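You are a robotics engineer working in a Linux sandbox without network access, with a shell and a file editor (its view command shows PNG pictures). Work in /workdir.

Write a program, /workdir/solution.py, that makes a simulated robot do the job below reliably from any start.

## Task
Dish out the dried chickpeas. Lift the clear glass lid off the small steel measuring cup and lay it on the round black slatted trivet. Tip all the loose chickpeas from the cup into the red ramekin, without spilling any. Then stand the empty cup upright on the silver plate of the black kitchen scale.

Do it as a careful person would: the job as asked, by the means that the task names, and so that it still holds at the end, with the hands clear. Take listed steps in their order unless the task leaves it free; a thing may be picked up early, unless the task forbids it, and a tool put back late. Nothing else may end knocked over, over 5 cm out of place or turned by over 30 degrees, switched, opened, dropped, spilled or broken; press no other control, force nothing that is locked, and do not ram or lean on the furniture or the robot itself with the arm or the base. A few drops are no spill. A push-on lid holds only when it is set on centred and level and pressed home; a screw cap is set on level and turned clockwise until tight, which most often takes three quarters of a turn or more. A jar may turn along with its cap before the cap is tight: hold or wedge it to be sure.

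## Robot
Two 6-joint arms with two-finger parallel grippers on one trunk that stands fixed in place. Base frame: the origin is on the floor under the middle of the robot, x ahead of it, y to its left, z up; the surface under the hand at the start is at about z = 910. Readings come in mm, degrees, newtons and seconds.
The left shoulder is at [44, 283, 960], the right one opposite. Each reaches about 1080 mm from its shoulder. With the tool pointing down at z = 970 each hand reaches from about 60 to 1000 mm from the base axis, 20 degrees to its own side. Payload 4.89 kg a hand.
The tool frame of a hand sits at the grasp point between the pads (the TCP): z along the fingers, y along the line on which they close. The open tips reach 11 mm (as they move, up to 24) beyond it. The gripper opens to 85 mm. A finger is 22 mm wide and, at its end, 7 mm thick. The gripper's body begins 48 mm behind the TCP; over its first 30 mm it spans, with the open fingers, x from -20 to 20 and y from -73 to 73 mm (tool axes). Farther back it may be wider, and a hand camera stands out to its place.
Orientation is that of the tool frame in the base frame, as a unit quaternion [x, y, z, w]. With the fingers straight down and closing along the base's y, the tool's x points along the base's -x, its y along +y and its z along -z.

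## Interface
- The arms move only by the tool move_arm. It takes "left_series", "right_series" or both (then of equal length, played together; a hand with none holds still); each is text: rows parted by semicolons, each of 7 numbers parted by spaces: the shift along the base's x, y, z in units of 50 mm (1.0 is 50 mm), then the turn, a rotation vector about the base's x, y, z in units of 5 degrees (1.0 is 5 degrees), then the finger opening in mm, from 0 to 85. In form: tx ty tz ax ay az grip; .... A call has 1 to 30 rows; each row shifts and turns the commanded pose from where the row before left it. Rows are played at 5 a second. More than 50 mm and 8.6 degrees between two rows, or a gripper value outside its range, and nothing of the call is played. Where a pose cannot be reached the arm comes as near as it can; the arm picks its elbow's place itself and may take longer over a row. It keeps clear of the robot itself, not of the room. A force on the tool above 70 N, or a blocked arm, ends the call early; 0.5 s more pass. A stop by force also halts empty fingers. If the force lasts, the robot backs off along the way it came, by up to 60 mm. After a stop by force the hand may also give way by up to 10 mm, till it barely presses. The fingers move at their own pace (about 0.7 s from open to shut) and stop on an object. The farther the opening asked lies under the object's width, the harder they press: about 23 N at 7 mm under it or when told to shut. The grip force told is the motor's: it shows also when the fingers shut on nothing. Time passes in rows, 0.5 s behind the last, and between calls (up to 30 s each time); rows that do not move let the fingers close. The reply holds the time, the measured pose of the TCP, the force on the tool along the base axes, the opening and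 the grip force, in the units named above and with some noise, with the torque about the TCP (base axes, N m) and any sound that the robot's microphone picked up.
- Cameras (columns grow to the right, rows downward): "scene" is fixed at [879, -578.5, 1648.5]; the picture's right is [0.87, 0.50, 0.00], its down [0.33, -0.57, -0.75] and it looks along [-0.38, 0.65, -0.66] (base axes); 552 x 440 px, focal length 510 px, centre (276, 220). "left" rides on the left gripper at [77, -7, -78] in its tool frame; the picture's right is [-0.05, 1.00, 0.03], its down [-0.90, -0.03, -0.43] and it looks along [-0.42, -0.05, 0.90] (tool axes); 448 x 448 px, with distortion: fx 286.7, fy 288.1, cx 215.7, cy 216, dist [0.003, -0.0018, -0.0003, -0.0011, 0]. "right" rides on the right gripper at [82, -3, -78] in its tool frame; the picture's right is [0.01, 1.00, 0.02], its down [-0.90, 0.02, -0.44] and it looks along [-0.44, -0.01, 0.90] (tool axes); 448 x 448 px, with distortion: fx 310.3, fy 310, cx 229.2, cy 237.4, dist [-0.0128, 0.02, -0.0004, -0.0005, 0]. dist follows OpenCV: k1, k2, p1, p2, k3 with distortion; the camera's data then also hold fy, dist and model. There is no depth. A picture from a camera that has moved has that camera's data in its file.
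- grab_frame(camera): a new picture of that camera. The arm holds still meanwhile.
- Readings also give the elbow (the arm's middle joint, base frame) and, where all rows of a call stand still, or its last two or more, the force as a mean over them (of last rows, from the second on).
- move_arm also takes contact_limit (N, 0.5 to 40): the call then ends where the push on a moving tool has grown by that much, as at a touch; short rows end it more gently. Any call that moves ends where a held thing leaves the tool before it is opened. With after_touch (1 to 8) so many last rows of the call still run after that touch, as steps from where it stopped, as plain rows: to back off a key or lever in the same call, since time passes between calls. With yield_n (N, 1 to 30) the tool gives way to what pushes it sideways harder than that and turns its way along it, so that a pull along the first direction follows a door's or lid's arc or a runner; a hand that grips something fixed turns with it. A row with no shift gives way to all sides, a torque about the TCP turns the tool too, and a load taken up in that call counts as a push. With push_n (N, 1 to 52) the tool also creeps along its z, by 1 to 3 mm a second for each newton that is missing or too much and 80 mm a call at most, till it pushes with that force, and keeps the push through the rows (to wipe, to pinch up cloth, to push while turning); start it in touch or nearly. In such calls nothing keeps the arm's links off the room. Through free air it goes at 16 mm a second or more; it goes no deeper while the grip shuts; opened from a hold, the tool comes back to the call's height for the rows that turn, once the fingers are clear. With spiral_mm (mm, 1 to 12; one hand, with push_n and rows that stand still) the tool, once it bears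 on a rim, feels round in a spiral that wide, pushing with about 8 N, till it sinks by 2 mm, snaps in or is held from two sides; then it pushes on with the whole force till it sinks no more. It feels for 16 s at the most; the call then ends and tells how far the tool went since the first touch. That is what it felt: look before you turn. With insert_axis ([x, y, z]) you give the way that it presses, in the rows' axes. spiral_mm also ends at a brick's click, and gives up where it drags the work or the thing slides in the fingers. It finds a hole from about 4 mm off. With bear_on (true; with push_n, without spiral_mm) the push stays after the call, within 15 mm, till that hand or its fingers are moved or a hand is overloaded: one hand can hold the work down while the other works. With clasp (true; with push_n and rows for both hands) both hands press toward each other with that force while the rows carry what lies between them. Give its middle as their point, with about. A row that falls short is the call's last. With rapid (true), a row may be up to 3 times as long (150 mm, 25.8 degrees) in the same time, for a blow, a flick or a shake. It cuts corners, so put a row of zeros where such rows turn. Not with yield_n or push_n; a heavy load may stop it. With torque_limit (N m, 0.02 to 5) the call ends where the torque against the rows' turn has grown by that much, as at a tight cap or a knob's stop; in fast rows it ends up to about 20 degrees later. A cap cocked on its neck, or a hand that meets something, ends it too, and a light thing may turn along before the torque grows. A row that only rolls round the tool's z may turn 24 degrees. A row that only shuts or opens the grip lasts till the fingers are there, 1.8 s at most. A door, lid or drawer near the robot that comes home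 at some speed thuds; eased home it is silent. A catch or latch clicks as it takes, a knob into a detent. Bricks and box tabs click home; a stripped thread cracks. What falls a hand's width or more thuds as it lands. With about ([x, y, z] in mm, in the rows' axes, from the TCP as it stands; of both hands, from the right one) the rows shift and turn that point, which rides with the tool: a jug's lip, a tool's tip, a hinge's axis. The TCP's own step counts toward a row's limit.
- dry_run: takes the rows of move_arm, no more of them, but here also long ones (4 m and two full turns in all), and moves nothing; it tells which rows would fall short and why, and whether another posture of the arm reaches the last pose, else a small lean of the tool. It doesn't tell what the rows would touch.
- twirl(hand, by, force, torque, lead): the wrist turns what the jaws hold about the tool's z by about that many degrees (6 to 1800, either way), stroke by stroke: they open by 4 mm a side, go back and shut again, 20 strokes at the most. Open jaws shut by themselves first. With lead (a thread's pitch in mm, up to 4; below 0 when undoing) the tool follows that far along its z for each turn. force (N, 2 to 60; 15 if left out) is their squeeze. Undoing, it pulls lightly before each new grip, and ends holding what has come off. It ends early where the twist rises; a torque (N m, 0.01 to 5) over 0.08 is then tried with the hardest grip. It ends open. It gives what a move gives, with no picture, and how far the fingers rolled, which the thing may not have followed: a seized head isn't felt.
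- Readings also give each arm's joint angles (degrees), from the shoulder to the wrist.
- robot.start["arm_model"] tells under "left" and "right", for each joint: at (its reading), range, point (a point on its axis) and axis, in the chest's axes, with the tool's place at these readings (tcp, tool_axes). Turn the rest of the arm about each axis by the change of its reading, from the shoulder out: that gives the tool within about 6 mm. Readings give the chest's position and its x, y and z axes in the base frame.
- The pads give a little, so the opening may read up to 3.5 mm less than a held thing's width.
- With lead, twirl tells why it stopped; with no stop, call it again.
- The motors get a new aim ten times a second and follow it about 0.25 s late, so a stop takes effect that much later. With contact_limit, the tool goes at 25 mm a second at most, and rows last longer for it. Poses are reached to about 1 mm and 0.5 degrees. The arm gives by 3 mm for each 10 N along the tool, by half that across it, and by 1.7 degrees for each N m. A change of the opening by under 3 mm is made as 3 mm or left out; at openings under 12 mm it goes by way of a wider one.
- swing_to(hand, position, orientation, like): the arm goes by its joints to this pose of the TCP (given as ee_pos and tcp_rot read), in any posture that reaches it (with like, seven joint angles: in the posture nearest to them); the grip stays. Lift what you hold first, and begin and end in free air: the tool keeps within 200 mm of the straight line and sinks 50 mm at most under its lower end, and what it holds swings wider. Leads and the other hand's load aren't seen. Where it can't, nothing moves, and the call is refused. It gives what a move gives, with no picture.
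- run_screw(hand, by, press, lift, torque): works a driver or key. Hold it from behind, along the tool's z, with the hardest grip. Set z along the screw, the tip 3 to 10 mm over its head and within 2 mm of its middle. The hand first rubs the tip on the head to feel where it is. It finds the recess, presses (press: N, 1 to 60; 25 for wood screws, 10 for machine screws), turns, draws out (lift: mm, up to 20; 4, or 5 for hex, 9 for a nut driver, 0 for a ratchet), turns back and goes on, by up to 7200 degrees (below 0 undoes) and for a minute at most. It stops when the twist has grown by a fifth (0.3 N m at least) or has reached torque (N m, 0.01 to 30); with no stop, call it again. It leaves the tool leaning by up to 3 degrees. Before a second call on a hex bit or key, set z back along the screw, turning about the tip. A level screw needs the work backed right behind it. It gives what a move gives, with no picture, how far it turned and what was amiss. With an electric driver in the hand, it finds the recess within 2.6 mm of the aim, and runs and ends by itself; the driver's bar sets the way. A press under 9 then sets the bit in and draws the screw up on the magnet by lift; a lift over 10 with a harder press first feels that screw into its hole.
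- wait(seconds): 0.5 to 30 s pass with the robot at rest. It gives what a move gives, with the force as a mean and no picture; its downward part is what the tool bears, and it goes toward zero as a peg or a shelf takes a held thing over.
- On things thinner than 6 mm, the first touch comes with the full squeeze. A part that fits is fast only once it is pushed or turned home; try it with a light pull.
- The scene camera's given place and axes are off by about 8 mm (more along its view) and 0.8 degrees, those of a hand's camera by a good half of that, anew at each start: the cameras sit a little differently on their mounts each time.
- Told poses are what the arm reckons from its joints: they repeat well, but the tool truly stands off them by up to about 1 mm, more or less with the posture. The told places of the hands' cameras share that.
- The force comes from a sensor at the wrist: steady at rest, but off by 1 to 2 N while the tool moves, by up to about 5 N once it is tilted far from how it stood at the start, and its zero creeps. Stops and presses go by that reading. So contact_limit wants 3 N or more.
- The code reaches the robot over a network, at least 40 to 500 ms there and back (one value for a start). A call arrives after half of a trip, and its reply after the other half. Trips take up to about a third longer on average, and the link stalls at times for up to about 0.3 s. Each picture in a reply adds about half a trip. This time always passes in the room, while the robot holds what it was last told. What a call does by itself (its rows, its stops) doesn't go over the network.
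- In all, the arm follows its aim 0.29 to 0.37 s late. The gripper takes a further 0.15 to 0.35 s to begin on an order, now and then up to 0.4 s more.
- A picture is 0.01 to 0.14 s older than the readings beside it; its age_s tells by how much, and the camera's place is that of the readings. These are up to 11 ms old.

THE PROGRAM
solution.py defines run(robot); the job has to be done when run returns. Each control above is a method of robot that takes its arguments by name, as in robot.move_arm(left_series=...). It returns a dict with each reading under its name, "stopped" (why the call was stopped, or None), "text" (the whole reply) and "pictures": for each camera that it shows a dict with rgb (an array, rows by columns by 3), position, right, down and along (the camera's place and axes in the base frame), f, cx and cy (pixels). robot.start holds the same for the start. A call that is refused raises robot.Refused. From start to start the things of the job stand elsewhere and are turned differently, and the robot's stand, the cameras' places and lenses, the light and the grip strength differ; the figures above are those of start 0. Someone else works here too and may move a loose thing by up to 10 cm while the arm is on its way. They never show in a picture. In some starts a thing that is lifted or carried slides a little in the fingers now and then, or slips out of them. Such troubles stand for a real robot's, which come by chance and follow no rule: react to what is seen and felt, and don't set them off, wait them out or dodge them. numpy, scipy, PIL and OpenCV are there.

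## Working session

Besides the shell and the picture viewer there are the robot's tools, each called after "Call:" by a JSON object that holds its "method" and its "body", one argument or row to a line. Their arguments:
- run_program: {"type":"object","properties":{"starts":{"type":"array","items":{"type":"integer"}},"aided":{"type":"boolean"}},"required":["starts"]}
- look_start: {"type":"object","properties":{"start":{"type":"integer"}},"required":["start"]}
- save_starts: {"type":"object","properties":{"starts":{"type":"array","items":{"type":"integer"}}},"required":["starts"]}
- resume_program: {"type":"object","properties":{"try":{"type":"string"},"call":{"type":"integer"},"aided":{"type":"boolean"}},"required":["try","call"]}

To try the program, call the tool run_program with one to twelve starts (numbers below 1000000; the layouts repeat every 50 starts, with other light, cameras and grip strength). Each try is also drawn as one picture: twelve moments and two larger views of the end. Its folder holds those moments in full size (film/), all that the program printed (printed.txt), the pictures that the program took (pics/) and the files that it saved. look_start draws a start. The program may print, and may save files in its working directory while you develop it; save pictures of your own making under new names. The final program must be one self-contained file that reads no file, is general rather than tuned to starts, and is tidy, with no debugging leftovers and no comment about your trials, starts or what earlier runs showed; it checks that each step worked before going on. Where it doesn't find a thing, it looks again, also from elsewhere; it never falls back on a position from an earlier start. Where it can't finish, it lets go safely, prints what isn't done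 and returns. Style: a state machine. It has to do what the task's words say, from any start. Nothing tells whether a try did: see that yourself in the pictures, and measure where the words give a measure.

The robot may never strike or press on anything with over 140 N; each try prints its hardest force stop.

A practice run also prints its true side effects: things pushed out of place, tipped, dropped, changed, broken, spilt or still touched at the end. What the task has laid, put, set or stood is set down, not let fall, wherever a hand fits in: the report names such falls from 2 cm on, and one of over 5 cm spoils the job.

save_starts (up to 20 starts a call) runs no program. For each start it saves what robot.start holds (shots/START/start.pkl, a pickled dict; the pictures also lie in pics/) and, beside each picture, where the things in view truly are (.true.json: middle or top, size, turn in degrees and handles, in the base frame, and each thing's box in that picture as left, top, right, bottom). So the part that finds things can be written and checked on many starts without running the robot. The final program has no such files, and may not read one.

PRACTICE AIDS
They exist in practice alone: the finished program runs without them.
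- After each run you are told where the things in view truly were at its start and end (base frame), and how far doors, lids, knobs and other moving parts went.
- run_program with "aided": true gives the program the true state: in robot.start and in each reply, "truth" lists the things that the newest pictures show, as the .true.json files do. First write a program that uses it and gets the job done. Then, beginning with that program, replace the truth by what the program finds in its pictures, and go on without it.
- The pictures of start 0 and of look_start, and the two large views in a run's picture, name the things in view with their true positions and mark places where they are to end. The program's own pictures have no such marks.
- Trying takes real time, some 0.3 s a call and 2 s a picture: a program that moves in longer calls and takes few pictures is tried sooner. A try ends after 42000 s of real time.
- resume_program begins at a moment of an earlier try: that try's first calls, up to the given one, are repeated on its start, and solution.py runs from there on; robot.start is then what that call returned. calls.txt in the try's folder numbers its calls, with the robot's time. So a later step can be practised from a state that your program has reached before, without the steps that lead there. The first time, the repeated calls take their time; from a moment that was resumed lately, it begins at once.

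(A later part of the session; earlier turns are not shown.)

Call:
{"method": "run_program", "body": {
  "starts": [2040,2119,2234,2346,2403,2510,2617,2724,2828,2931,3006,3113]
}}

```text
start 2040: the program ran to its end; ended at 231 s after 97 calls; force stops 0; side effects: none; picture: runs/032_start2040/film.png
truly, at the start (base frame, mm): glass jar lid middle [488.0, 27.0, 976.0], turned -84.0 degrees; trivet top [495.0, 285.0, 933.0], turned 83.0 degrees; measuring cup middle [493.0, -15.0, 941.0], turned -84.0 degrees; ramekin middle [789.0, 116.0, 938.0], turned 103.0 degrees; scale plate top [945.0, -47.0, 935.0], turned -94.0 degrees; coconut oil bowl middle [528.0, -210.0, 950.0], turned -84.0 degrees; coconut oil lump middle [517.0, -199.0, 928.0]; coconut oil lump middle [515.0, -231.0, 926.0]; coconut oil lump middle [552.0, -218.0, 928.0]; coconut oil lump middle [543.0, -235.0, 927.0]; lavender bottle cap middle [549.0, -327.0, 976.0], turned -97.0 degrees; ribbed glass bowl middle [653.0, -90.0, 960.0], turned -68.0 degrees; lavender oil bottle middle [549.0, -327.0, 947.0], turned -97.0 degrees; trivet middle [495.0, 285.0, 924.0], turned 83.0 degrees
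truly, at the end (base frame, mm): glass jar lid middle [496.0, 285.0, 942.0], turned -81.0 degrees; trivet top [495.0, 285.0, 933.0], turned 83.0 degrees; measuring cup middle [908.0, -28.0, 961.0], turned 152.0 degrees; ramekin middle [789.0, 116.0, 938.0], turned 103.0 degrees; scale plate top [945.0, -47.0, 935.0], turned -94.0 degrees; pot holder middle [459.0, 559.0, 921.0], turned -88.0 degrees; teaspoon middle [501.0, -635.0, 922.0], turned 76.0 degrees; lavender bottle cap middle [549.0, -327.0, 976.0], turned -97.0 degrees; spoon middle [572.0, -576.0, 924.0], turned 80.0 degrees; tea tree bottle cap middle [606.0, -362.0, 976.0], turned -57.0 degrees; lavender oil bottle middle [549.0, -327.0, 947.0], turned -97.0 degrees
truly, parts that move: scale power button slides from 0 (shut) to 2 (open) mm: -0 at the start, -0 to -0 on the way, -0 at the end; hot plate dial turns from 0 (shut) to 165 (open) degrees: 0 at the start, 0 to 0 on the way, 0 at the end; scale tare button slides from 0 (shut) to 2 (open) mm: -0 at the start, -0 to -0 on the way, -0 at the end; top island chest drawer slides from 0 (shut) to 475 (open) mm: 0 at the start, 0 to 0 on the way, 0 at the end
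The job is done.

start 2119: the program ran to its end; ended at 254 s after 99 calls; force stops 0; side effects: none; picture: runs/032_start2119/film.png
truly, at the start (base frame, mm): glass jar lid middle [482.0, 5.0, 979.0], turned -89.0 degrees; trivet top [512.0, 229.0, 936.0], turned -66.0 degrees; measuring cup middle [483.0, -37.0, 944.0], turned -89.0 degrees; ramekin middle [840.0, 90.0, 941.0], turned 10.0 degrees; scale plate top [922.0, -60.0, 938.0], turned -91.0 degrees; coconut oil bowl middle [503.0, -235.0, 952.0], turned -89.0 degrees; coconut oil lump middle [493.0, -223.0, 931.0]; ribbed glass bowl middle [633.0, -93.0, 963.0], turned -145.0 degrees; coconut oil lump middle [488.0, -255.0, 929.0]; lavender bottle cap middle [549.0, -314.0, 979.0], turned -70.0 degrees; coconut oil lump middle [526.0, -244.0, 931.0]; coconut oil lump middle [516.0, -260.0, 930.0]; lavender oil bottle middle [549.0, -314.0, 950.0], turned -70.0 degrees; trivet middle [512.0, 229.0, 927.0], turned -66.0 degrees; tea tree bottle cap middle [556.0, -371.0, 979.0], turned -129.0 degrees; shea butter bowl middle [644.0, -296.0, 952.0], turned -79.0 degrees
truly, at the end (base frame, mm): glass jar lid middle [514.0, 229.0, 945.0], turned -88.0 degrees; trivet top [512.0, 229.0, 936.0], turned -66.0 degrees; measuring cup middle [923.0, -102.0, 964.0], turned -90.0 degrees; ramekin middle [840.0, 90.0, 941.0], turned 10.0 degrees; scale plate top [922.0, -60.0, 938.0], turned -91.0 degrees; pot holder middle [498.0, 521.0, 924.0], turned -111.0 degrees; teaspoon middle [444.0, -656.0, 925.0], turned 71.0 degrees; tea tree bottle cap middle [556.0, -371.0, 979.0], turned -129.0 degrees; spoon middle [511.0, -623.0, 927.0], turned 84.0 degrees; lavender bottle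 cap middle [549.0, -314.0, 979.0], turned -70.0 degrees; tea tree oil bottle middle [556.0, -371.0, 950.0], turned -129.0 degrees; timer dial middle [610.0, -672.0, 966.0], turned to 0.0 degrees (shut 0.0, open 355.0)
truly, parts that move: scale tare button slides from 0 (shut) to 2 (open) mm: -0 at the start, -0 to -0 on the way, -0 at the end; scale power button slides from 0 (shut) to 2 (open) mm: -0 at the start, -0 to -0 on the way, -0 at the end; hot plate dial turns from 0 (shut) to 165 (open) degrees: 0 at the start, 0 to 0 on the way, 0 at the end; top island chest drawer slides from 0 (shut) to 475 (open) mm: 0 at the start, 0 to 0 on the way, 0 at the end; timer dial turns from 0 (shut) to 355 (open) degrees: 0 at the start, 0 to 0 on the way, 0 at the end
The job is done.

start 2234: the program ran to its end; ended at 225 s after 100 calls; force stops 0; side effects: none; picture: runs/032_start2234/film.png
truly, at the start (base frame, mm): glass jar lid middle [484.0, -40.0, 963.0], turned -88.0 degrees; trivet top [518.0, 143.0, 921.0], turned -106.0 degrees; measuring cup middle [486.0, -83.0, 929.0], turned -88.0 degrees; ramekin middle [876.0, 39.0, 926.0], turned -83.0 degrees; scale plate top [939.0, -102.0, 922.0], turned -78.0 degrees; trivet middle [518.0, 143.0, 912.0], turned -106.0 degrees; coconut oil bowl middle [508.0, -280.0, 937.0], turned -88.0 degrees; coconut oil lump middle [498.0, -268.0, 915.0]; ribbed glass bowl middle [613.0, -131.0, 948.0], turned -88.0 degrees; coconut oil lump middle [493.0, -300.0, 914.0]; coconut oil lump middle [531.0, -289.0, 915.0]; coconut oil lump middle [521.0, -305.0, 914.0]; lavender bottle cap middle [555.0, -359.0, 963.0], turned -69.0 degrees; tea tree bottle cap middle [539.0, -397.0, 963.0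], turned -36.0 degrees
truly, at the end (base frame, mm): glass jar lid middle [518.0, 142.0, 929.0], turned -88.0 degrees; trivet top [518.0, 143.0, 921.0], turned -106.0 degrees; measuring cup middle [943.0, -143.0, 948.0], turned -84.0 degrees; ramekin middle [876.0, 39.0, 926.0], turned -83.0 degrees; tea tree bottle cap middle [539.0, -397.0, 963.0], turned -36.0 degrees; pot holder middle [497.0, 491.0, 909.0], turned -67.0 degrees; lavender bottle cap middle [555.0, -359.0, 963.0], turned -69.0 degrees; tea tree oil bottle middle [539.0, -397.0, 934.0], turned -36.0 degrees; teaspoon middle [454.0, -702.0, 910.0], turned 72.0 degrees; spoon middle [523.0, -666.0, 911.0], turned 63.0 degrees
truly, parts that move: scale power button slides from 0 (shut) to 2 (open) mm: -0 at the start, -0 to -0 on the way, -0 at the end; hot plate dial turns from 0 (shut) to 165 (open) degrees: 0 at the start, 0 to 0 on the way, 0 at the end; top island chest drawer slides from 0 (shut) to 475 (open) mm: 0 at the start, 0 to 0 on the way, 0 at the end; scale tare button slides from 0 (shut) to 2 (open) mm: -0 at the start, -0 to -0 on the way, -0 at the end
The job is done.

start 2346: the program ran to its end; ended at 229 s after 99 calls; force stops 0; side effects: none; picture: runs/032_start2346/film.png
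truly, at the start (base frame, mm): glass jar lid middle [484.0, -26.0, 974.0], turned -93.0 degrees; trivet top [487.0, 203.0, 931.0], turned 115.0 degrees; measuring cup middle [482.0, -69.0, 939.0], turned -93.0 degrees; ramekin middle [680.0, -41.0, 936.0], turned 35.0 degrees; scale plate top [900.0, -173.0, 933.0], turned -112.0 degrees; trivet middle [487.0, 203.0, 922.0], turned 115.0 degrees; coconut oil bowl middle [488.0, -267.0, 948.0], turned -93.0 degrees; coconut oil lump middle [479.0, -254.0, 926.0]; hot plate dial middle [722.0, 293.0, 981.0], turned to 0.0 degrees (shut 0.0, open 165.0); pot holder middle [534.0, 426.0, 919.0], turned -108.0 degrees; coconut oil lump middle [472.0, -286.0, 924.0]; coconut oil lump middle [511.0, -278.0, 926.0]; coconut oil lump middle [499.0, -293.0, 925.0]; ribbed glass bowl middle [621.0, -172.0, 958.0], turned -102.0 degrees; lavender bottle cap middle [536.0, -379.0, 974.0], turned -98.0 degrees; tea tree bottle cap middle [522.0, -431.0, 974.0], turned -38.0 degrees
truly, at the end (base frame, mm): glass jar lid middle [488.0, 203.0, 940.0], turned -93.0 degrees; trivet top [487.0, 203.0, 931.0], turned 115.0 degrees; measuring cup middle [895.0, -213.0, 959.0], turned -97.0 degrees; ramekin middle [680.0, -41.0, 936.0], turned 35.0 degrees; tea tree bottle cap middle [522.0, -431.0, 974.0], turned -38.0 degrees; teaspoon middle [418.0, -638.0, 921.0], turned 56.0 degrees; lavender bottle cap middle [536.0, -379.0, 974.0], turned -98.0 degrees; tea tree oil bottle middle [522.0, -431.0, 945.0], turned -38.0 degrees; spoon middle [484.0, -670.0, 922.0], turned 44.0 degrees; lavender oil bottle middle [536.0, -379.0, 945.0], turned -98.0 degrees; pot holder middle [534.0, 426.0, 919.0], turned -108.0 degrees; lotion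 jar lid middle [612.0, -636.0, 960.0], turned -80.0 degrees; timer dial middle [563.0, -711.0, 961.0], turned to 0.0 degrees (shut 0.0, open 355.0)
truly, parts that move: hot plate dial turns from 0 (shut) to 165 (open) degrees: 0 at the start, 0 to 0 on the way, 0 at the end; scale tare button slides from 0 (shut) to 2 (open) mm: -0 at the start, -0 to -0 on the way, -0 at the end; scale power button slides from 0 (shut) to 2 (open) mm: -0 at the start, -0 to -0 on the way, -0 at the end; top island chest drawer slides from 0 (shut) to 475 (open) mm: 0 at the start, 0 to 0 on the way, 0 at the end; timer dial turns from 0 (shut) to 355 (open) degrees: 0 at the start, 0 to 0 on the way, 0 at the end
The job is done.

start 2403: the program ran to its end; ended at 245 s after 116 calls; force stops 0; side effects: none; picture: runs/032_start2403/film.png
truly, at the start (base frame, mm): glass jar lid middle [410.0, -59.0, 966.0], turned -96.0 degrees; trivet top [479.0, 140.0, 923.0], turned 160.0 degrees; measuring cup middle [405.0, -101.0, 931.0], turned -96.0 degrees; ramekin middle [686.0, 36.0, 928.0], turned -178.0 degrees; scale plate top [822.0, -220.0, 925.0], turned -112.0 degrees; ribbed glass bowl middle [522.0, -191.0, 950.0], turned -132.0 degrees; coconut oil bowl middle [401.0, -300.0, 940.0], turned -96.0 degrees; coconut oil lump middle [392.0, -286.0, 918.0]; trivet middle [479.0, 140.0, 914.0], turned 160.0 degrees; coconut oil lump middle [422.0, -312.0, 918.0]; coconut oil lump middle [383.0, -317.0, 916.0]; coconut oil lump middle [410.0, -326.0, 917.0]; shea butter bowl middle [530.0, -379.0, 940.0], turned -86.0 degrees; lavender bottle cap middle [412.0, -444.0, 966.0], turned -123.0 degrees; shea butter lump middle [516.0, -361.0, 916.0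]; shea butter lump middle [536.0, -352.0, 915.0]
truly, at the end (base frame, mm): glass jar lid middle [480.0, 141.0, 932.0], turned -117.0 degrees; trivet top [479.0, 140.0, 923.0], turned 160.0 degrees; measuring cup middle [810.0, -178.0, 951.0], turned 107.0 degrees; ramekin middle [686.0, 36.0, 928.0], turned -178.0 degrees; scale plate top [822.0, -220.0, 925.0], turned -112.0 degrees; lavender bottle cap middle [412.0, -444.0, 966.0], turned -123.0 degrees; tea tree bottle cap middle [465.0, -456.0, 966.0], turned -49.0 degrees; lavender oil bottle middle [412.0, -444.0, 937.0], turned -123.0 degrees; tea tree oil bottle middle [465.0, -456.0, 937.0], turned -49.0 degrees; spoon middle [376.0, -688.0, 914.0], turned 75.0 degrees; lotion jar lid middle [518.0, -685.0, 952.0], turned -112.0 degrees; pot holder middle [506.0, 460.0, 911.0], turned -119.0 degrees; teaspoon middle [286.0, -709.0, 912.0], turned 64.0 degrees; timer dial middle [448.0, -747.0, 953.0], turned to 0.0 degrees (shut 0.0, open 355.0); coconut oil bowl middle [401.0, -300.0, 940.0], turned -96.0 degrees; shea butter bowl middle [530.0, -379.0, 940.0], turned -86.0 degrees
truly, parts that move: scale power button slides from 0 (shut) to 2 (open) mm: -0 at the start, -0 to -0 on the way, -0 at the end; scale tare button slides from 0 (shut) to 2 (open) mm: -0 at the start, -0 to -0 on the way, -0 at the end; hot plate dial turns from 0 (shut) to 165 (open) degrees: 0 at the start, 0 to 0 on the way, 0 at the end; timer dial turns from 0 (shut) to 355 (open) degrees: 0 at the start, 0 to 0 on the way, 0 at the end
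take_cup: the cup is no longer where it was
The job is done.

start 2510: the program ran to its end; ended at 262 s after 117 calls; force stops 0; side effects: none; picture: runs/032_start2510/film.png
truly, at the start (base frame, mm): glass jar lid middle [489.0, 32.0, 977.0], turned -84.0 degrees; trivet top [438.0, 241.0, 934.0], turned -83.0 degrees; measuring cup middle [494.0, -10.0, 942.0], turned -84.0 degrees; ramekin middle [665.0, 142.0, 939.0], turned 161.0 degrees; scale plate top [914.0, -30.0, 936.0], turned -85.0 degrees; tea tree bottle cap middle [558.0, -330.0, 977.0], turned -98.0 degrees; lavender bottle cap middle [584.0, -280.0, 977.0], turned -65.0 degrees; coconut oil bowl middle [531.0, -205.0, 951.0], turned -84.0 degrees; tea tree oil bottle middle [558.0, -330.0, 948.0], turned -98.0 degrees; lavender oil bottle middle [584.0, -280.0, 948.0], turned -65.0 degrees; coconut oil lump middle [518.0, -226.0, 927.0]; coconut oil lump middle [546.0, -229.0, 928.0]; coconut oil lump middle [555.0, -212.0, 929.0]; coconut oil lump middle [520.0, -194.0, 929.0]; shea butter bowl middle [676.0, -254.0, 951.0], turned -74.0 degrees; shea butter lump middle [663.0, -262.0, 930.0]
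truly, at the end (base frame, mm): glass jar lid middle [439.0, 240.0, 943.0], turned -172.0 degrees; trivet top [438.0, 241.0, 934.0], turned -83.0 degrees; measuring cup middle [877.0, -9.0, 962.0], turned 151.0 degrees; ramekin middle [665.0, 142.0, 939.0], turned 161.0 degrees; scale plate top [914.0, -30.0, 936.0], turned -85.0 degrees; pot holder middle [445.0, 511.0, 922.0], turned -79.0 degrees; teaspoon middle [507.0, -609.0, 923.0], turned 71.0 degrees; tea tree bottle cap middle [558.0, -330.0, 977.0], turned -98.0 degrees
truly, parts that move: scale power button slides from 0 (shut) to 2 (open) mm: -0 at the start, -0 to -0 on the way, -0 at the end; hot plate dial turns from 0 (shut) to 165 (open) degrees: 0 at the start, 0 to 0 on the way, 0 at the end; scale tare button slides from 0 (shut) to 2 (open) mm: -0 at the start, -0 to -0 on the way, -0 at the end; top island chest drawer slides from 0 (shut) to 475 (open) mm: 0 at the start, 0 to 0 on the way, 0 at the end
lay_lid: the lid slipped out of the fingers
The job is done.

start 2617: the program ran to its end; ended at 242 s after 115 calls; force stops 0; side effects: none; picture: runs/032_start2617/film.png
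truly, at the start (base frame, mm): glass jar lid middle [461.0, -2.0, 974.0], turned -91.0 degrees; trivet top [489.0, 216.0, 931.0], turned 107.0 degrees; measuring cup middle [461.0, -45.0, 939.0], turned -91.0 degrees; ramekin middle [730.0, 64.0, 936.0], turned -62.0 degrees; scale plate top [913.0, -98.0, 933.0], turned -98.0 degrees; coconut oil bowl middle [474.0, -243.0, 948.0], turned -91.0 degrees; lavender bottle cap middle [517.0, -324.0, 974.0], turned -72.0 degrees; coconut oil lump middle [464.0, -230.0, 926.0]; coconut oil lump middle [459.0, -262.0, 924.0]; ribbed glass bowl middle [596.0, -142.0, 958.0], turned -86.0 degrees; coconut oil lump middle [497.0, -253.0, 926.0]; coconut oil lump middle [486.0, -269.0, 925.0]; lavender oil bottle middle [517.0, -324.0, 945.0], turned -72.0 degrees; tea tree bottle cap middle [549.0, -399.0, 974.0], turned -108.0 degrees; shea butter bowl middle [612.0, -309.0, 948.0], turned -81.0 degrees; shea butter lump middle [596.0, -292.0, 924.0]
truly, at the end (base frame, mm): glass jar lid middle [490.0, 216.0, 940.0], turned -93.0 degrees; trivet top [489.0, 216.0, 931.0], turned 107.0 degrees; measuring cup middle [881.0, -71.0, 959.0], turned 141.0 degrees; ramekin middle [730.0, 64.0, 936.0], turned -62.0 degrees; scale plate top [913.0, -98.0, 933.0], turned -98.0 degrees; tea tree bottle cap middle [549.0, -399.0, 974.0], turned -108.0 degrees; teaspoon middle [400.0, -662.0, 920.0], turned 69.0 degrees; spoon middle [450.0, -642.0, 922.0], turned 59.0 degrees; pot holder middle [504.0, 520.0, 919.0], turned -117.0 degrees; lavender bottle cap middle [517.0, -324.0, 974.0], turned -72.0 degrees; tea tree oil bottle middle [549.0, -399.0, 945.0], turned -108.0 degrees; timer dial middle [565.0, -683.0, 961.0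], turned to 0.0 degrees (shut 0.0, open 355.0); lavender oil bottle middle [517.0, -324.0, 945.0], turned -72.0 degrees; lotion jar lid middle [645.0, -541.0, 960.0], turned -136.0 degrees
truly, parts that move: scale tare button slides from 0 (shut) to 2 (open) mm: -0 at the start, -0 to -0 on the way, -0 at the end; scale power button slides from 0 (shut) to 2 (open) mm: -0 at the start, -0 to -0 on the way, -0 at the end; timer dial turns from 0 (shut) to 355 (open) degrees: 0 at the start, 0 to 0 on the way, 0 at the end; hot plate dial turns from 0 (shut) to 165 (open) degrees: 0 at the start, 0 to 0 on the way, 0 at the end; top island chest drawer slides from 0 (shut) to 475 (open) mm: 0 at the start, 0 to 0 on the way, 0 at the end
lay_lid: the lid slipped out of the fingers
The job is done.

start 2724: the program ran to its end; ended at 279 s after 114 calls; force stops 0; side effects: none; picture: runs/032_start2724/film.png
truly, at the start (base frame, mm): glass jar lid middle [402.0, -109.0, 978.0], turned -95.0 degrees; trivet top [429.0, 83.0, 936.0], turned 111.0 degrees; measuring cup middle [398.0, -151.0, 944.0], turned -95.0 degrees; ramekin middle [645.0, 71.0, 941.0], turned -113.0 degrees; scale plate top [811.0, -262.0, 938.0], turned -106.0 degrees; ribbed glass bowl middle [538.0, -249.0, 963.0], turned -87.0 degrees; trivet middle [429.0, 83.0, 927.0], turned 111.0 degrees; lavender bottle cap middle [431.0, -434.0, 979.0], turned -77.0 degrees; coconut oil bowl middle [403.0, -351.0, 952.0], turned -99.0 degrees; hot plate dial middle [655.0, 198.0, 986.0], turned to 0.0 degrees (shut 0.0, open 165.0); coconut oil lump middle [395.0, -336.0, 931.0]; coconut oil lump middle [425.0, -364.0, 931.0]; shea butter bowl middle [527.0, -428.0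, 952.0], turned -85.0 degrees; coconut oil lump middle [411.0, -378.0, 930.0]; shea butter lump middle [532.0, -402.0, 928.0]; coconut oil lump middle [383.0, -366.0, 929.0]
truly, at the end (base frame, mm): glass jar lid middle [429.0, 83.0, 944.0], turned -106.0 degrees; trivet top [429.0, 83.0, 936.0], turned 111.0 degrees; measuring cup middle [829.0, -300.0, 963.0], turned -66.0 degrees; ramekin middle [645.0, 71.0, 941.0], turned -113.0 degrees; scale plate top [811.0, -262.0, 938.0], turned -106.0 degrees; tea tree bottle cap middle [395.0, -476.0, 979.0], turned -98.0 degrees; lavender bottle cap middle [431.0, -434.0, 979.0], turned -77.0 degrees; tea tree oil bottle middle [395.0, -476.0, 950.0], turned -98.0 degrees; lavender oil bottle middle [431.0, -434.0, 950.0], turned -77.0 degrees; coconut oil bowl middle [403.0, -351.0, 952.0], turned -99.0 degrees; coconut oil lump middle [411.0, -378.0, 930.0]; coconut oil lump middle [383.0, -366.0, 929.0]; shea butter bowl middle [527.0, -428.0, 952.0], turned -85.0 degrees; coconut oil lump middle [425.0, -364.0, 931.0]; lotion jar lid middle [540.0, -657.0, 965.0], turned -115.0 degrees; shea butter lump middle [512.0, -433.0, 931.0]
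truly, parts that move: hot plate dial turns from 0 (shut) to 165 (open) degrees: 0 at the start, 0 to 0 on the way, 0 at the end; scale power button slides from 0 (shut) to 2 (open) mm: -0 at the start, -0 to -0 on the way, -0 at the end; scale tare button slides from 0 (shut) to 2 (open) mm: -0 at the start, -0 to -0 on the way, -0 at the end; top island chest drawer slides from 0 (shut) to 475 (open) mm: 0 at the start, 0 to 0 on the way, 0 at the end
The job is done.

start 2828: the program ran to its end; ended at 219 s after 99 calls; force stops 0; side effects: none; picture: runs/032_start2828/film.png
truly, at the start (base frame, mm): glass jar lid middle [429.0, -26.0, 975.0], turned -84.0 degrees; trivet top [407.0, 153.0, 932.0], turned -77.0 degrees; measuring cup middle [433.0, -68.0, 940.0], turned -84.0 degrees; ramekin middle [670.0, 72.0, 937.0], turned -85.0 degrees; scale plate top [875.0, -53.0, 934.0], turned -83.0 degrees; coconut oil bowl middle [469.0, -263.0, 949.0], turned -84.0 degrees; lavender bottle cap middle [493.0, -374.0, 975.0], turned -54.0 degrees; coconut oil lump middle [457.0, -252.0, 927.0]; coconut oil lump middle [455.0, -284.0, 925.0]; coconut oil lump middle [492.0, -271.0, 927.0]; coconut oil lump middle [483.0, -287.0, 926.0]; ribbed glass bowl middle [590.0, -151.0, 959.0], turned -130.0 degrees; trivet middle [407.0, 153.0, 923.0], turned -77.0 degrees; tea tree bottle cap middle [524.0, -413.0, 975.0], turned -97.0 degrees; lavender oil bottle middle [493.0, -374.0, 946.0], turned -54.0 degrees; shea butter bowl middle [613.0, -313.0, 949.0], turned -74.0 degrees
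truly, at the end (base frame, mm): glass jar lid middle [409.0, 153.0, 941.0], turned -81.0 degrees; trivet top [407.0, 153.0, 932.0], turned -77.0 degrees; measuring cup middle [871.0, -94.0, 960.0], turned -94.0 degrees; ramekin middle [670.0, 72.0, 937.0], turned -85.0 degrees; scale plate top [875.0, -53.0, 934.0], turned -83.0 degrees; lavender bottle cap middle [493.0, -374.0, 975.0], turned -54.0 degrees; tea tree bottle cap middle [524.0, -413.0, 975.0], turned -97.0 degrees; pot holder middle [400.0, 458.0, 920.0], turned -80.0 degrees; lavender oil bottle middle [493.0, -374.0, 946.0], turned -54.0 degrees; tea tree oil bottle middle [524.0, -413.0, 946.0], turned -97.0 degrees; teaspoon middle [443.0, -688.0, 921.0], turned 76.0 degrees; spoon middle [490.0, -663.0, 923.0], turned 66.0 degrees; coconut oil bowl middle [469.0, -263.0, 949.0], turned -84.0 degrees; coconut oil lump middle [455.0, -284.0, 925.0]
truly, parts that move: scale tare button slides from 0 (shut) to 2 (open) mm: -0 at the start, -0 to -0 on the way, -0 at the end; scale power button slides from 0 (shut) to 2 (open) mm: -0 at the start, -0 to -0 on the way, -0 at the end; hot plate dial turns from 0 (shut) to 165 (open) degrees: 0 at the start, 0 to 0 on the way, 0 at the end; top island chest drawer slides from 0 (shut) to 475 (open) mm: 0 at the start, 0 to 0 on the way, 0 at the end
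The job is done.

start 2931: the program ran to its end; ended at 269 s after 121 calls; force stops 0; side effects: none; picture: runs/032_start2931/film.png
truly, at the start (base frame, mm): glass jar lid middle [426.0, 39.0, 969.0], turned -87.0 degrees; trivet top [472.0, 293.0, 926.0], turned 8.0 degrees; measuring cup middle [428.0, -3.0, 934.0], turned -87.0 degrees; ramekin middle [526.0, 126.0, 931.0], turned 120.0 degrees; scale plate top [869.0, -2.0, 928.0], turned -68.0 degrees; coconut oil bowl middle [453.0, -200.0, 943.0], turned -87.0 degrees; coconut oil lump middle [442.0, -188.0, 921.0]; ribbed glass bowl middle [560.0, -47.0, 953.0], turned -98.0 degrees; lavender bottle cap middle [470.0, -293.0, 969.0], turned -63.0 degrees; coconut oil lump middle [438.0, -220.0, 919.0]; coconut oil lump middle [476.0, -209.0, 921.0]; coconut oil lump middle [466.0, -225.0, 920.0]; lavender oil bottle middle [470.0, -293.0, 940.0], turned -63.0 degrees; tea tree bottle cap middle [511.0, -346.0, 969.0], turned -55.0 degrees; trivet middle [472.0, 293.0, 917.0], turned 8.0 degrees; shea butter bowl middle [594.0, -258.0, 943.0], turned -77.0 degrees
truly, at the end (base frame, mm): glass jar lid middle [473.0, 291.0, 935.0], turned -87.0 degrees; trivet top [472.0, 293.0, 926.0], turned 8.0 degrees; measuring cup middle [883.0, -41.0, 954.0], turned -70.0 degrees; ramekin middle [526.0, 126.0, 931.0], turned 120.0 degrees; scale plate top [869.0, -2.0, 928.0], turned -68.0 degrees; pot holder middle [430.0, 518.0, 914.0], turned -133.0 degrees; teaspoon middle [403.0, -623.0, 915.0], turned 73.0 degrees; spoon middle [460.0, -566.0, 917.0], turned 97.0 degrees; tea tree bottle cap middle [511.0, -346.0, 969.0], turned -55.0 degrees; lavender bottle cap middle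 [470.0, -293.0, 969.0], turned -63.0 degrees; timer dial middle [569.0, -635.0, 956.0], turned to 0.0 degrees (shut 0.0, open 355.0); tea tree oil bottle middle [511.0, -346.0, 940.0], turned -55.0 degrees; lavender oil bottle middle [470.0, -293.0, 940.0], turned -63.0 degrees; kitchen timer middle [569.0, -635.0, 926.0], turned -102.0 degrees; lotion jar lid middle [641.0, -546.0, 955.0], turned -116.0 degrees
truly, parts that move: scale power button slides from 0 (shut) to 2 (open) mm: -0 at the start, -0 to -0 on the way, -0 at the end; scale tare button slides from 0 (shut) to 2 (open) mm: -0 at the start, -0 to -0 on the way, -0 at the end; timer dial turns from 0 (shut) to 355 (open) degrees: 0 at the start, 0 to 0 on the way, 0 at the end; hot plate dial turns from 0 (shut) to 165 (open) degrees: 0 at the start, 0 to 0 on the way, 0 at the end
take_cup: the fingers met something on their way round the cup
The job is done.

start 3006: the program ran to its end; ended at 214 s after 98 calls; force stops 0; side effects: none; picture: runs/032_start3006/film.png
truly, at the start (base frame, mm): glass jar lid middle [403.0, 20.0, 966.0], turned -84.0 degrees; trivet top [418.0, 275.0, 923.0], turned 17.0 degrees; measuring cup middle [408.0, -22.0, 931.0], turned -84.0 degrees; ramekin middle [517.0, 115.0, 928.0], turned 2.0 degrees; scale plate top [850.0, -21.0, 925.0], turned -84.0 degrees; ribbed glass bowl middle [533.0, -98.0, 950.0], turned -113.0 degrees; coconut oil bowl middle [444.0, -217.0, 940.0], turned -84.0 degrees; coconut oil lump middle [432.0, -206.0, 918.0]; trivet middle [418.0, 275.0, 914.0], turned 17.0 degrees; coconut oil lump middle [467.0, -225.0, 918.0]; coconut oil lump middle [430.0, -238.0, 916.0]; lavender bottle cap middle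 [496.0, -293.0, 966.0], turned -65.0 degrees; hot plate dial middle [591.0, 371.0, 973.0], turned to 0.0 degrees (shut 0.0, open 165.0); coconut oil lump middle [458.0, -242.0, 917.0]; lavender oil bottle middle [496.0, -293.0, 937.0], turned -65.0 degrees; tea tree bottle cap middle [500.0, -358.0, 966.0], turned -114.0 degrees
truly, at the end (base frame, mm): glass jar lid middle [418.0, 274.0, 932.0], turned -84.0 degrees; trivet top [418.0, 275.0, 923.0], turned 17.0 degrees; measuring cup middle [861.0, -61.0, 951.0], turned -76.0 degrees; ramekin middle [517.0, 115.0, 928.0], turned 2.0 degrees; scale plate top [850.0, -21.0, 925.0], turned -84.0 degrees; pot holder middle [383.0, 553.0, 911.0], turned -88.0 degrees; tea tree bottle cap middle [500.0, -358.0, 966.0], turned -114.0 degrees; teaspoon middle [418.0, -642.0, 912.0], turned 76.0 degrees; spoon middle [520.0, -581.0, 914.0], turned 88.0 degrees; lavender bottle cap middle [496.0, -293.0, 966.0], turned -65.0 degrees; tea tree oil bottle middle [500.0, -358.0, 937.0], turned -114.0 degrees; hot plate dial middle [591.0, 371.0, 973.0], turned to 0.0 degrees (shut 0.0, open 165.0); timer dial middle [584.0, -645.0, 953.0], turned to 0.0 degrees (shut 0.0, open 355.0); lotion jar lid middle [638.0, -544.0, 952.0], turned -89.0 degrees
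truly, parts that move: hot plate dial turns from 0 (shut) to 165 (open) degrees: 0 at the start, 0 to 0 on the way, 0 at the end; scale tare button slides from 0 (shut) to 2 (open) mm: -0 at the start, -0 to -0 on the way, -0 at the end; scale power button slides from 0 (shut) to 2 (open) mm: -0 at the start, -0 to -0 on the way, -0 at the end; top island chest drawer slides from 0 (shut) to 475 (open) mm: 0 at the start, 0 to 0 on the way, 0 at the end; timer dial turns from 0 (shut) to 355 (open) degrees: 0 at the start, 0 to 0 on the way, 0 at the end
The job is done.

start 3113: the program ran to its end; ended at 325 s after 148 calls; force stops 0; side effects: none; picture: runs/032_start3113/film.png
truly, at the start (base frame, mm): glass jar lid middle [429.0, 34.0, 964.0], turned -86.0 degrees; trivet top [429.0, 203.0, 921.0], turned -3.0 degrees; measuring cup middle [432.0, -9.0, 929.0], turned -86.0 degrees; ramekin middle [643.0, 70.0, 926.0], turned -37.0 degrees; scale plate top [874.0, -56.0, 923.0], turned -95.0 degrees; trivet middle [429.0, 203.0, 912.0], turned -3.0 degrees; hot plate dial middle [627.0, 379.0, 971.0], turned to 0.0 degrees (shut 0.0, open 165.0); coconut oil bowl middle [462.0, -205.0, 938.0], turned -86.0 degrees; lavender bottle cap middle [462.0, -320.0, 964.0], turned -17.0 degrees; coconut oil lump middle [451.0, -193.0, 916.0]; coconut oil lump middle [448.0, -225.0, 914.0]; coconut oil lump middle [485.0, -213.0, 916.0]; coconut oil lump middle [476.0, -229.0, 915.0]; lavender oil bottle middle [462.0, -320.0, 935.0], turned -17.0 degrees; ribbed glass bowl middle [561.0, -47.0, 948.0], turned -48.0 degrees; pot holder middle [412.0, 498.0, 909.0], turned -97.0 degrees
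truly, at the end (base frame, mm): glass jar lid middle [430.0, 202.0, 930.0], turned -148.0 degrees; trivet top [429.0, 203.0, 921.0], turned -2.0 degrees; measuring cup middle [834.0, -48.0, 949.0], turned 168.0 degrees; ramekin middle [643.0, 70.0, 926.0], turned -37.0 degrees; scale plate top [874.0, -56.0, 923.0], turned -95.0 degrees; pot holder middle [412.0, 498.0, 909.0], turned -97.0 degrees; teaspoon middle [414.0, -610.0, 911.0], turned 79.0 degrees; lavender bottle cap middle [462.0, -320.0, 964.0], turned -17.0 degrees; tea tree bottle cap middle [552.0, -374.0, 964.0], turned -67.0 degrees; spoon middle [496.0, -606.0, 912.0], turned 67.0 degrees; lavender oil bottle middle [462.0, -320.0, 935.0], turned -17.0 degrees; timer dial middle [589.0, -636.0, 951.0], turned to 0.0 degrees (shut 0.0, open 355.0); tea tree oil bottle middle [552.0, -374.0, 935.0], turned -67.0 degrees
truly, parts that move: hot plate dial turns from 0 (shut) to 165 (open) degrees: 0 at the start, 0 to 0 on the way, 0 at the end; scale tare button slides from 0 (shut) to 2 (open) mm: -0 at the start, -0 to -0 on the way, -0 at the end; scale power button slides from 0 (shut) to 2 (open) mm: -0 at the start, -0 to -0 on the way, -0 at the end; top island chest drawer slides from 0 (shut) to 475 (open) mm: 0 at the start, 0 to 0 on the way, 0 at the end; timer dial turns from 0 (shut) to 355 (open) degrees: 0 at the start, 0 to 0 on the way, 0 at the end
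lay_lid: the lid slipped out of the fingers
pour: the cup slipped out of the fingers
The job is done.
```

```bash
cd /workdir && cat > dev/fin.py <<'E'
import sys,glob
from PIL import Image, ImageDraw
runs=[d for r in sys.argv[1:] for d in sorted(glob.glob(f'runs/{r}_start*'))]
def mont(ims,name,cols):
    w,h=ims[0].size; rows=-(-len(ims)//cols)
    M=Image.new('RGB',(w*cols,h*rows))
    for k,(im,d) in enumerate(zip(ims,runs)):
        im=im.copy(); dr=ImageDraw.Draw(im); dr.rectangle((0,0,100,14),fill='black'); dr.text((2,1),d[5:],fill='yellow')
        M.paste(im,(k%cols*w,k//cols*h))
    M.save(name)
mont([Image.open(sorted(glob.glob(d+'/pics/*_right.png'))[-4]).convert('RGB') for d in runs],'dev/fin_pour.png',4)
mont([Image.open(sorted(glob.glob(d+'/pics/*_right.png'))[-1]).convert('RGB') for d in runs],'dev/fin_cup.png',4)
mont([Image.open(d+'/film.png').convert('RGB').crop((69,600,571,1000)) for d in runs],'dev/fin_scene.png',4)
E
python dev/fin.py 032; ls runs/032_start2931/pics; sed -n 40,90p runs/032_start2931/calls.txt | cut -c1-220
```

```text
000_left.json
000_left.png
000_right.json
000_right.png
000_scene.json
000_scene.png
003_right.json
003_right.png
006_right.json
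006_right.png
008_right.json
008_right.png
011_right.json
011_right.png
013_right.json
013_right.png
015_right.json
015_right.png
018_right.json
018_right.png
022_left.json
022_left.png
025_left.json
025_left.png
027_left.json
027_left.png
030_left.json
030_left.png
032_left.json
032_left.png
034_left.json
034_left.png
037_left.json
037_left.png
040_left.json
040_left.png
043_left.json
043_left.png
045_left.json
045_left.png
053_left.json
053_left.png
055_left.json
055_left.png
063_left.json
063_left.png
065_left.json
065_left.png
068_left.json
068_left.png
072_right.json
072_right.png
074_right.json
074_right.png
076_right.json
076_right.png
081_right.json
081_right.png
084_right.json
084_right.png
086_right.json
086_right.png
094_right.json
094_right.png
101_right.json
101_right.png
103_right.json
103_right.png
106_right.json
106_right.png
113_right.json
113_right.png
116_right.json
116_right.png
119_right.json
119_right.png
122_right.json
122_right.png
125_right.json
125_right.png
131_right.json
131_right.png
133_right.json
133_right.png
140_right.json
140_right.png
143_left.json
143_left.png
145_left.json
145_left.png
148_left.json
148_left.png
40 82.1 s move_arm
41 86.3 s move_arm
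42 86.4 s grab_frame
43 88.7 s move_arm
44 88.8 s grab_frame
45 90.3 s move_arm
46 93.3 s move_arm
47 95.0 s move_arm
48 97.2 s move_arm
49 99.0 s move_arm
50 99.2 s grab_frame
51 101.0 s move_arm
52 101.2 s grab_frame
53 105.3 s move_arm
54 105.5 s grab_frame
55 110.0 s move_arm
56 114.5 s move_arm
57 114.7 s grab_frame
58 117.8 s move_arm
59 117.9 s grab_frame
60 120.4 s move_arm
61 120.5 s grab_frame
62 121.9 s move_arm
63 123.1 s move_arm
64 126.0 s move_arm
65 126.1 s grab_frame
66 129.2 s move_arm
67 129.4 s grab_frame
68 132.9 s move_arm
69 133.0 s grab_frame
70 136.1 s move_arm
71 138.0 s move_arm
72 140.4 s move_arm
73 147.4 s move_arm
74 149.8 s move_arm
75 150.0 s grab_frame
76 153.7 s move_arm
77 155.3 s move_arm
78 157.6 s move_arm
79 163.8 s move_arm
80 163.9 s grab_frame
81 167.1 s move_arm
82 167.2 s grab_frame
83 173.7 s move_arm
84 173.8 s grab_frame
85 176.8 s move_arm
86 178.4 s move_arm
87 180.8 s move_arm
88 188.8 s move_arm
89 191.2 s move_arm
90 191.4 s grab_frame
```

View /workdir/dev/fin_pour.png

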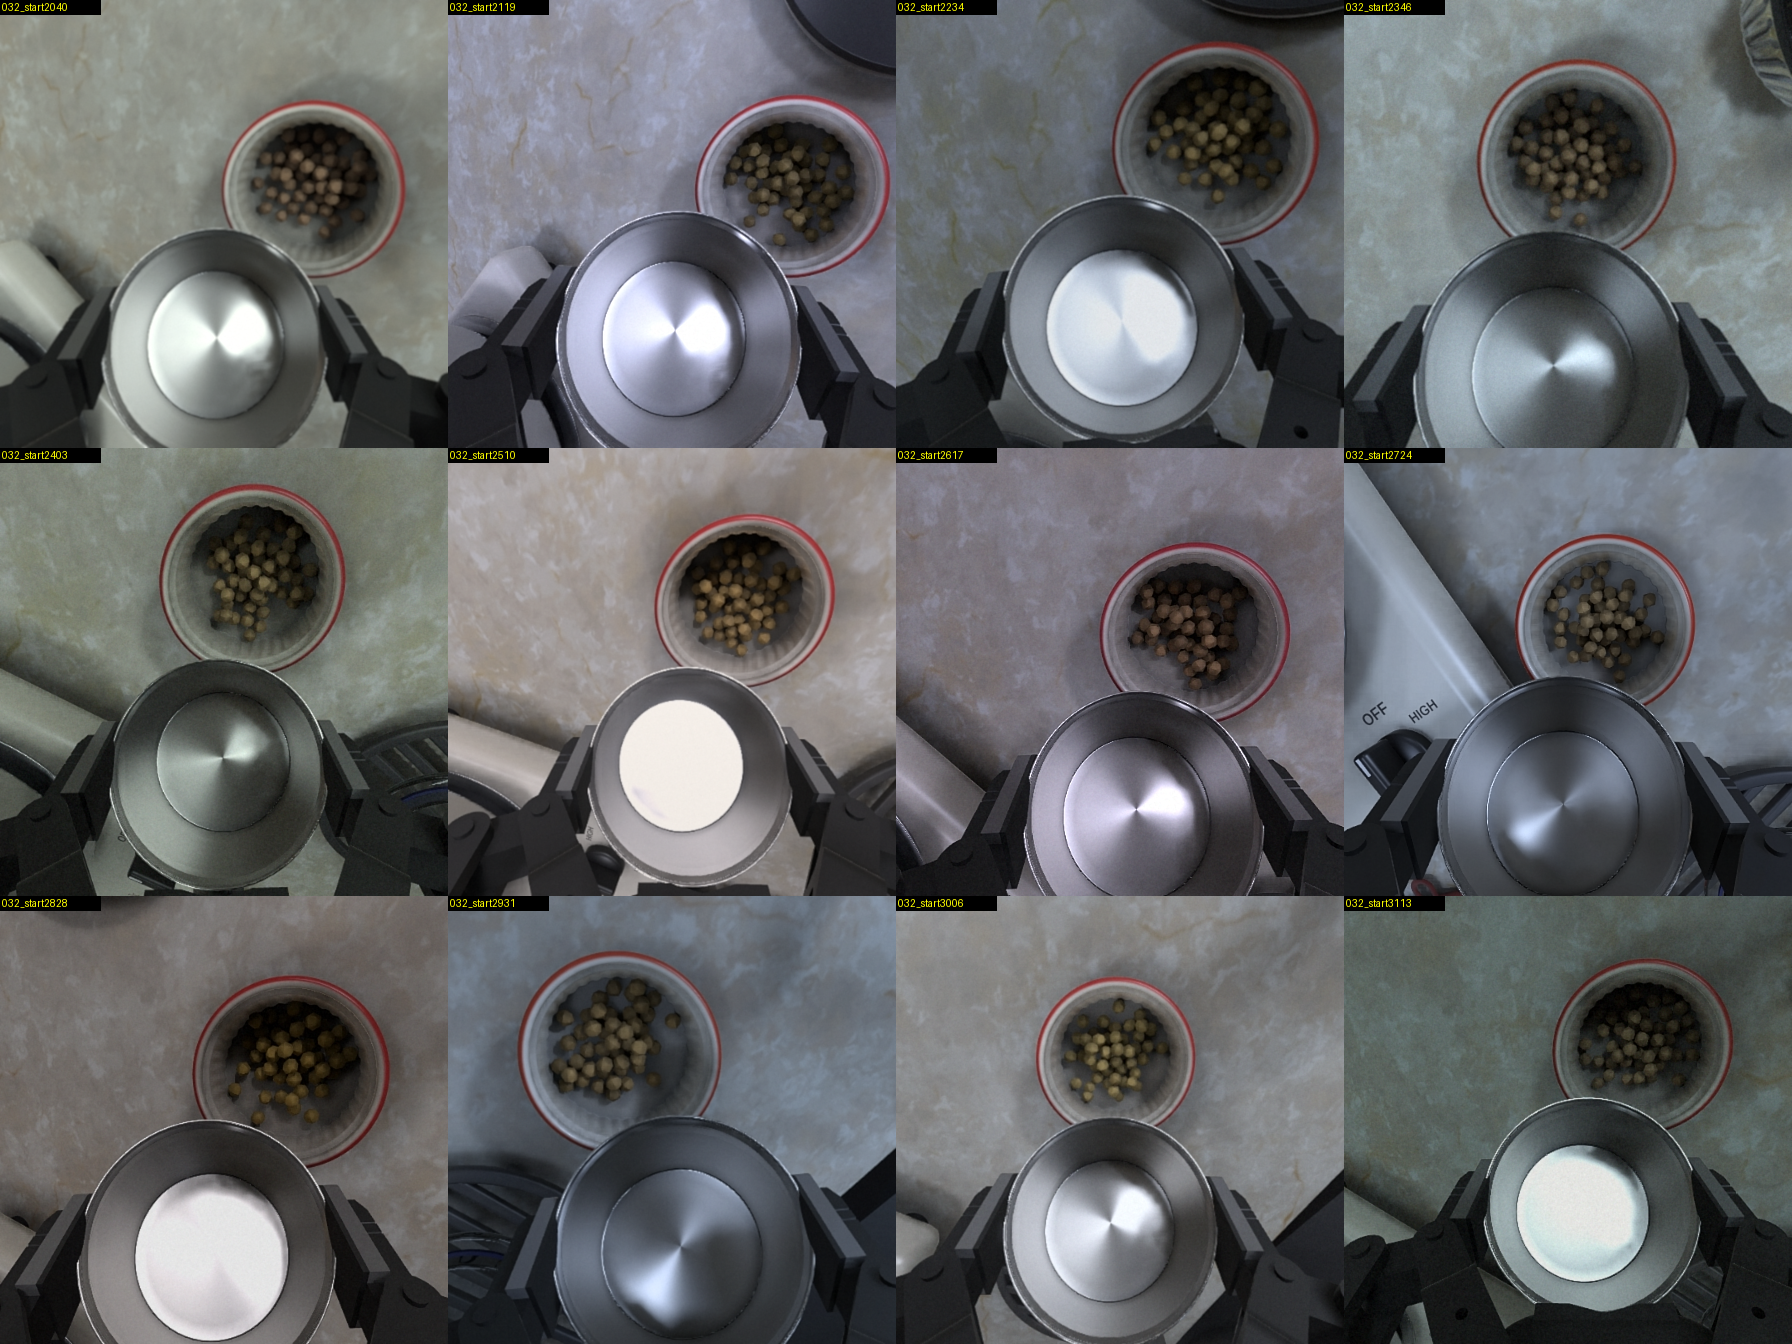

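View /workdir/dev/fin_scene.png

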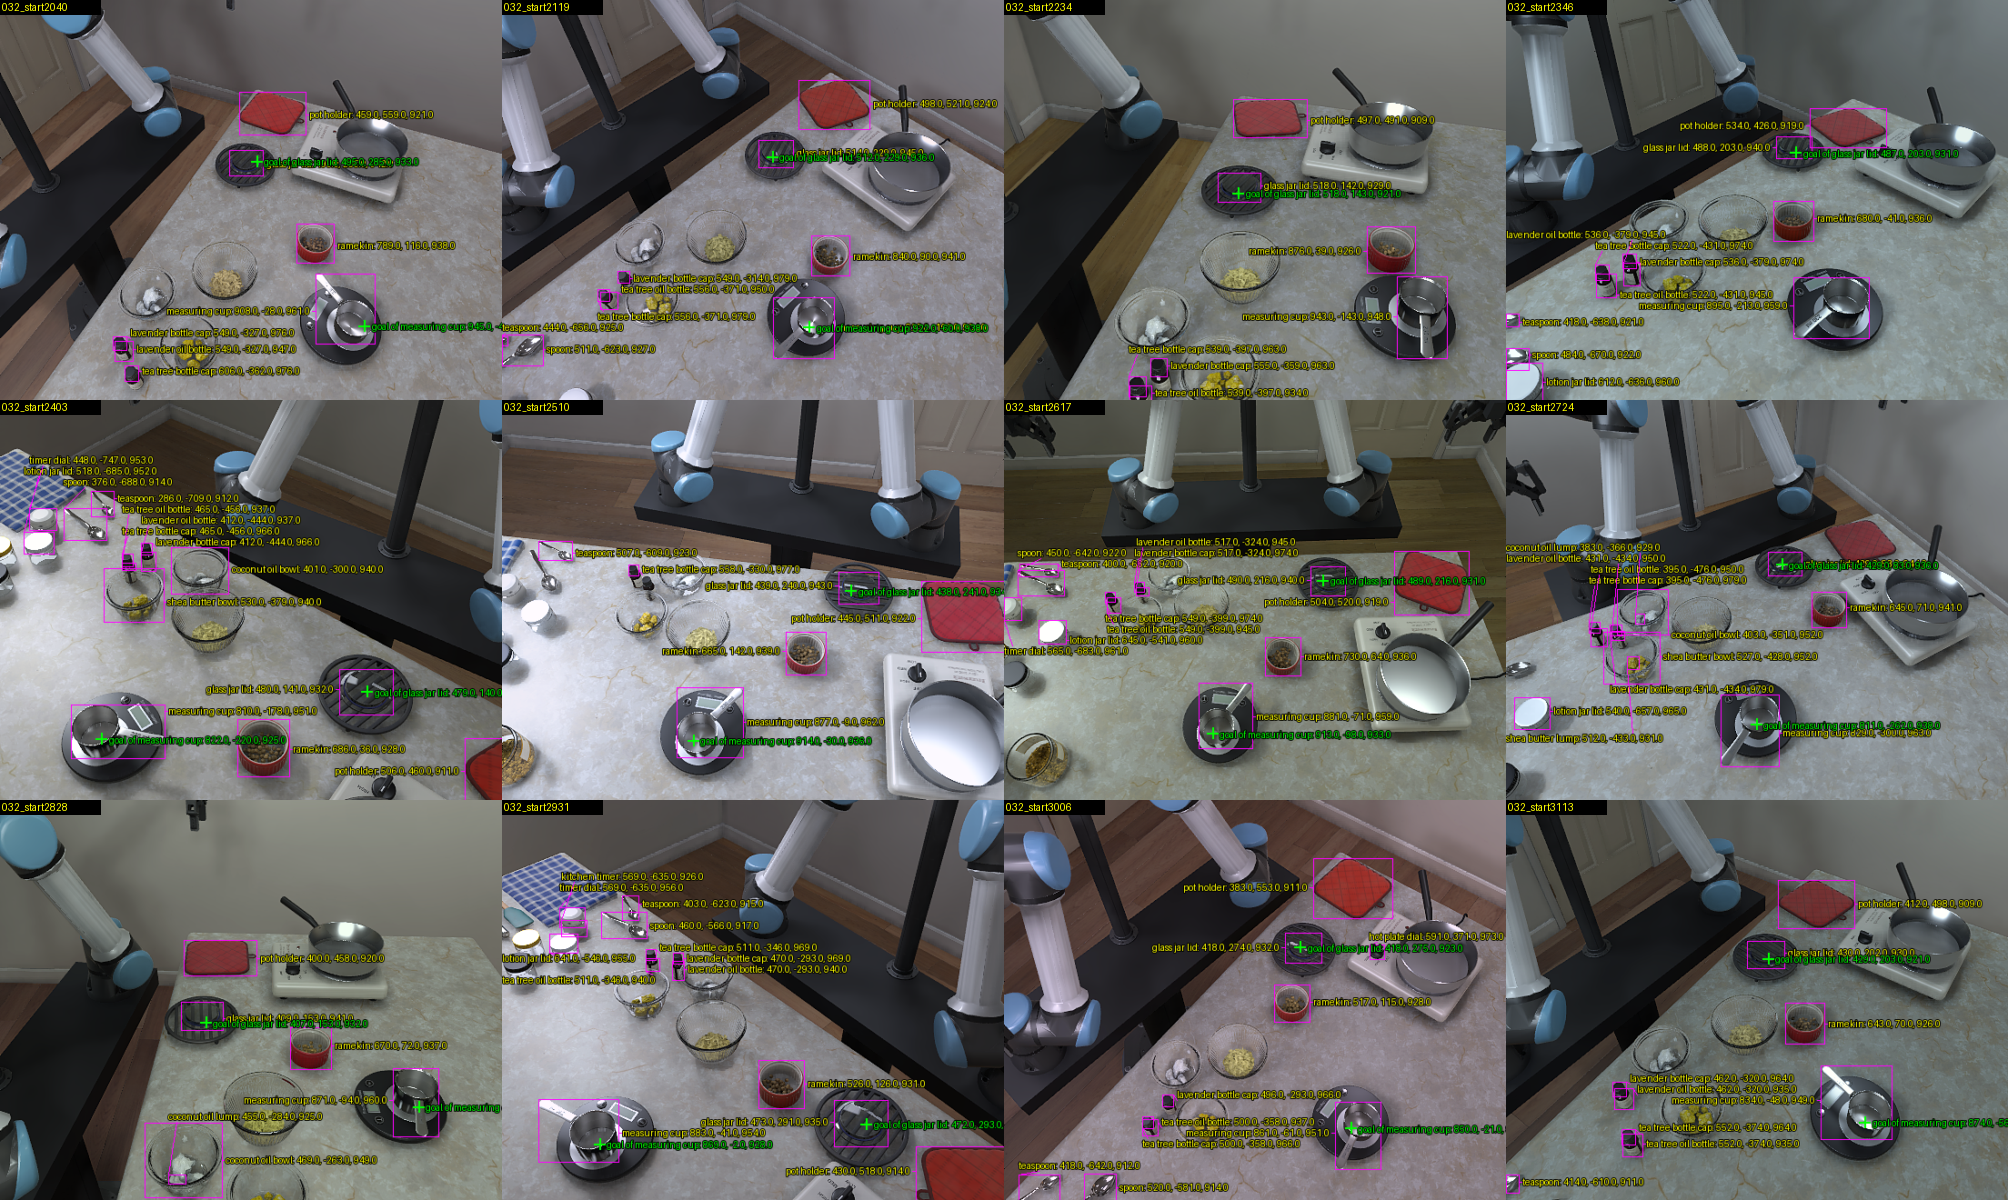

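```bash
cd /workdir && ls runs/032_start2403/pics | grep png | tr '\n' ' '; python - <<'E'
import glob
from PIL import Image, ImageDraw
a=sorted(glob.glob('runs/032_start2931/pics/*_right.png'))[8:16]
b=sorted(glob.glob('runs/032_start2403/pics/*_right.png'))[8:16]
M=Image.new('RGB',(448*4,448*4))
for k,f in enumerate(a+b):
    im=Image.open(f).convert('RGB'); d=ImageDraw.Draw(im); d.text((2,2),f[9:],fill='yellow'); M.paste(im,(k%4*448,k//4*448))
M.save('dev/retry.png')
E
```

```text
000_left.png 000_right.png 000_scene.png 004_right.png 006_right.png 008_right.png 011_right.png 013_right.png 015_right.png 018_right.png 022_left.png 024_left.png 026_left.png 029_left.png 031_left.png 033_left.png 036_left.png 039_left.png 042_left.png 045_left.png 053_left.png 055_left.png 063_left.png 065_left.png 068_left.png 072_right.png 074_right.png 076_right.png 083_right.png 089_right.png 091_right.png 094_right.png 096_right.png 098_right.png 101_right.png 108_right.png 112_right.png 114_right.png 118_right.png 120_right.png 124_right.png 126_right.png 133_right.png 136_left.png 139_left.png 141_left.png 
```

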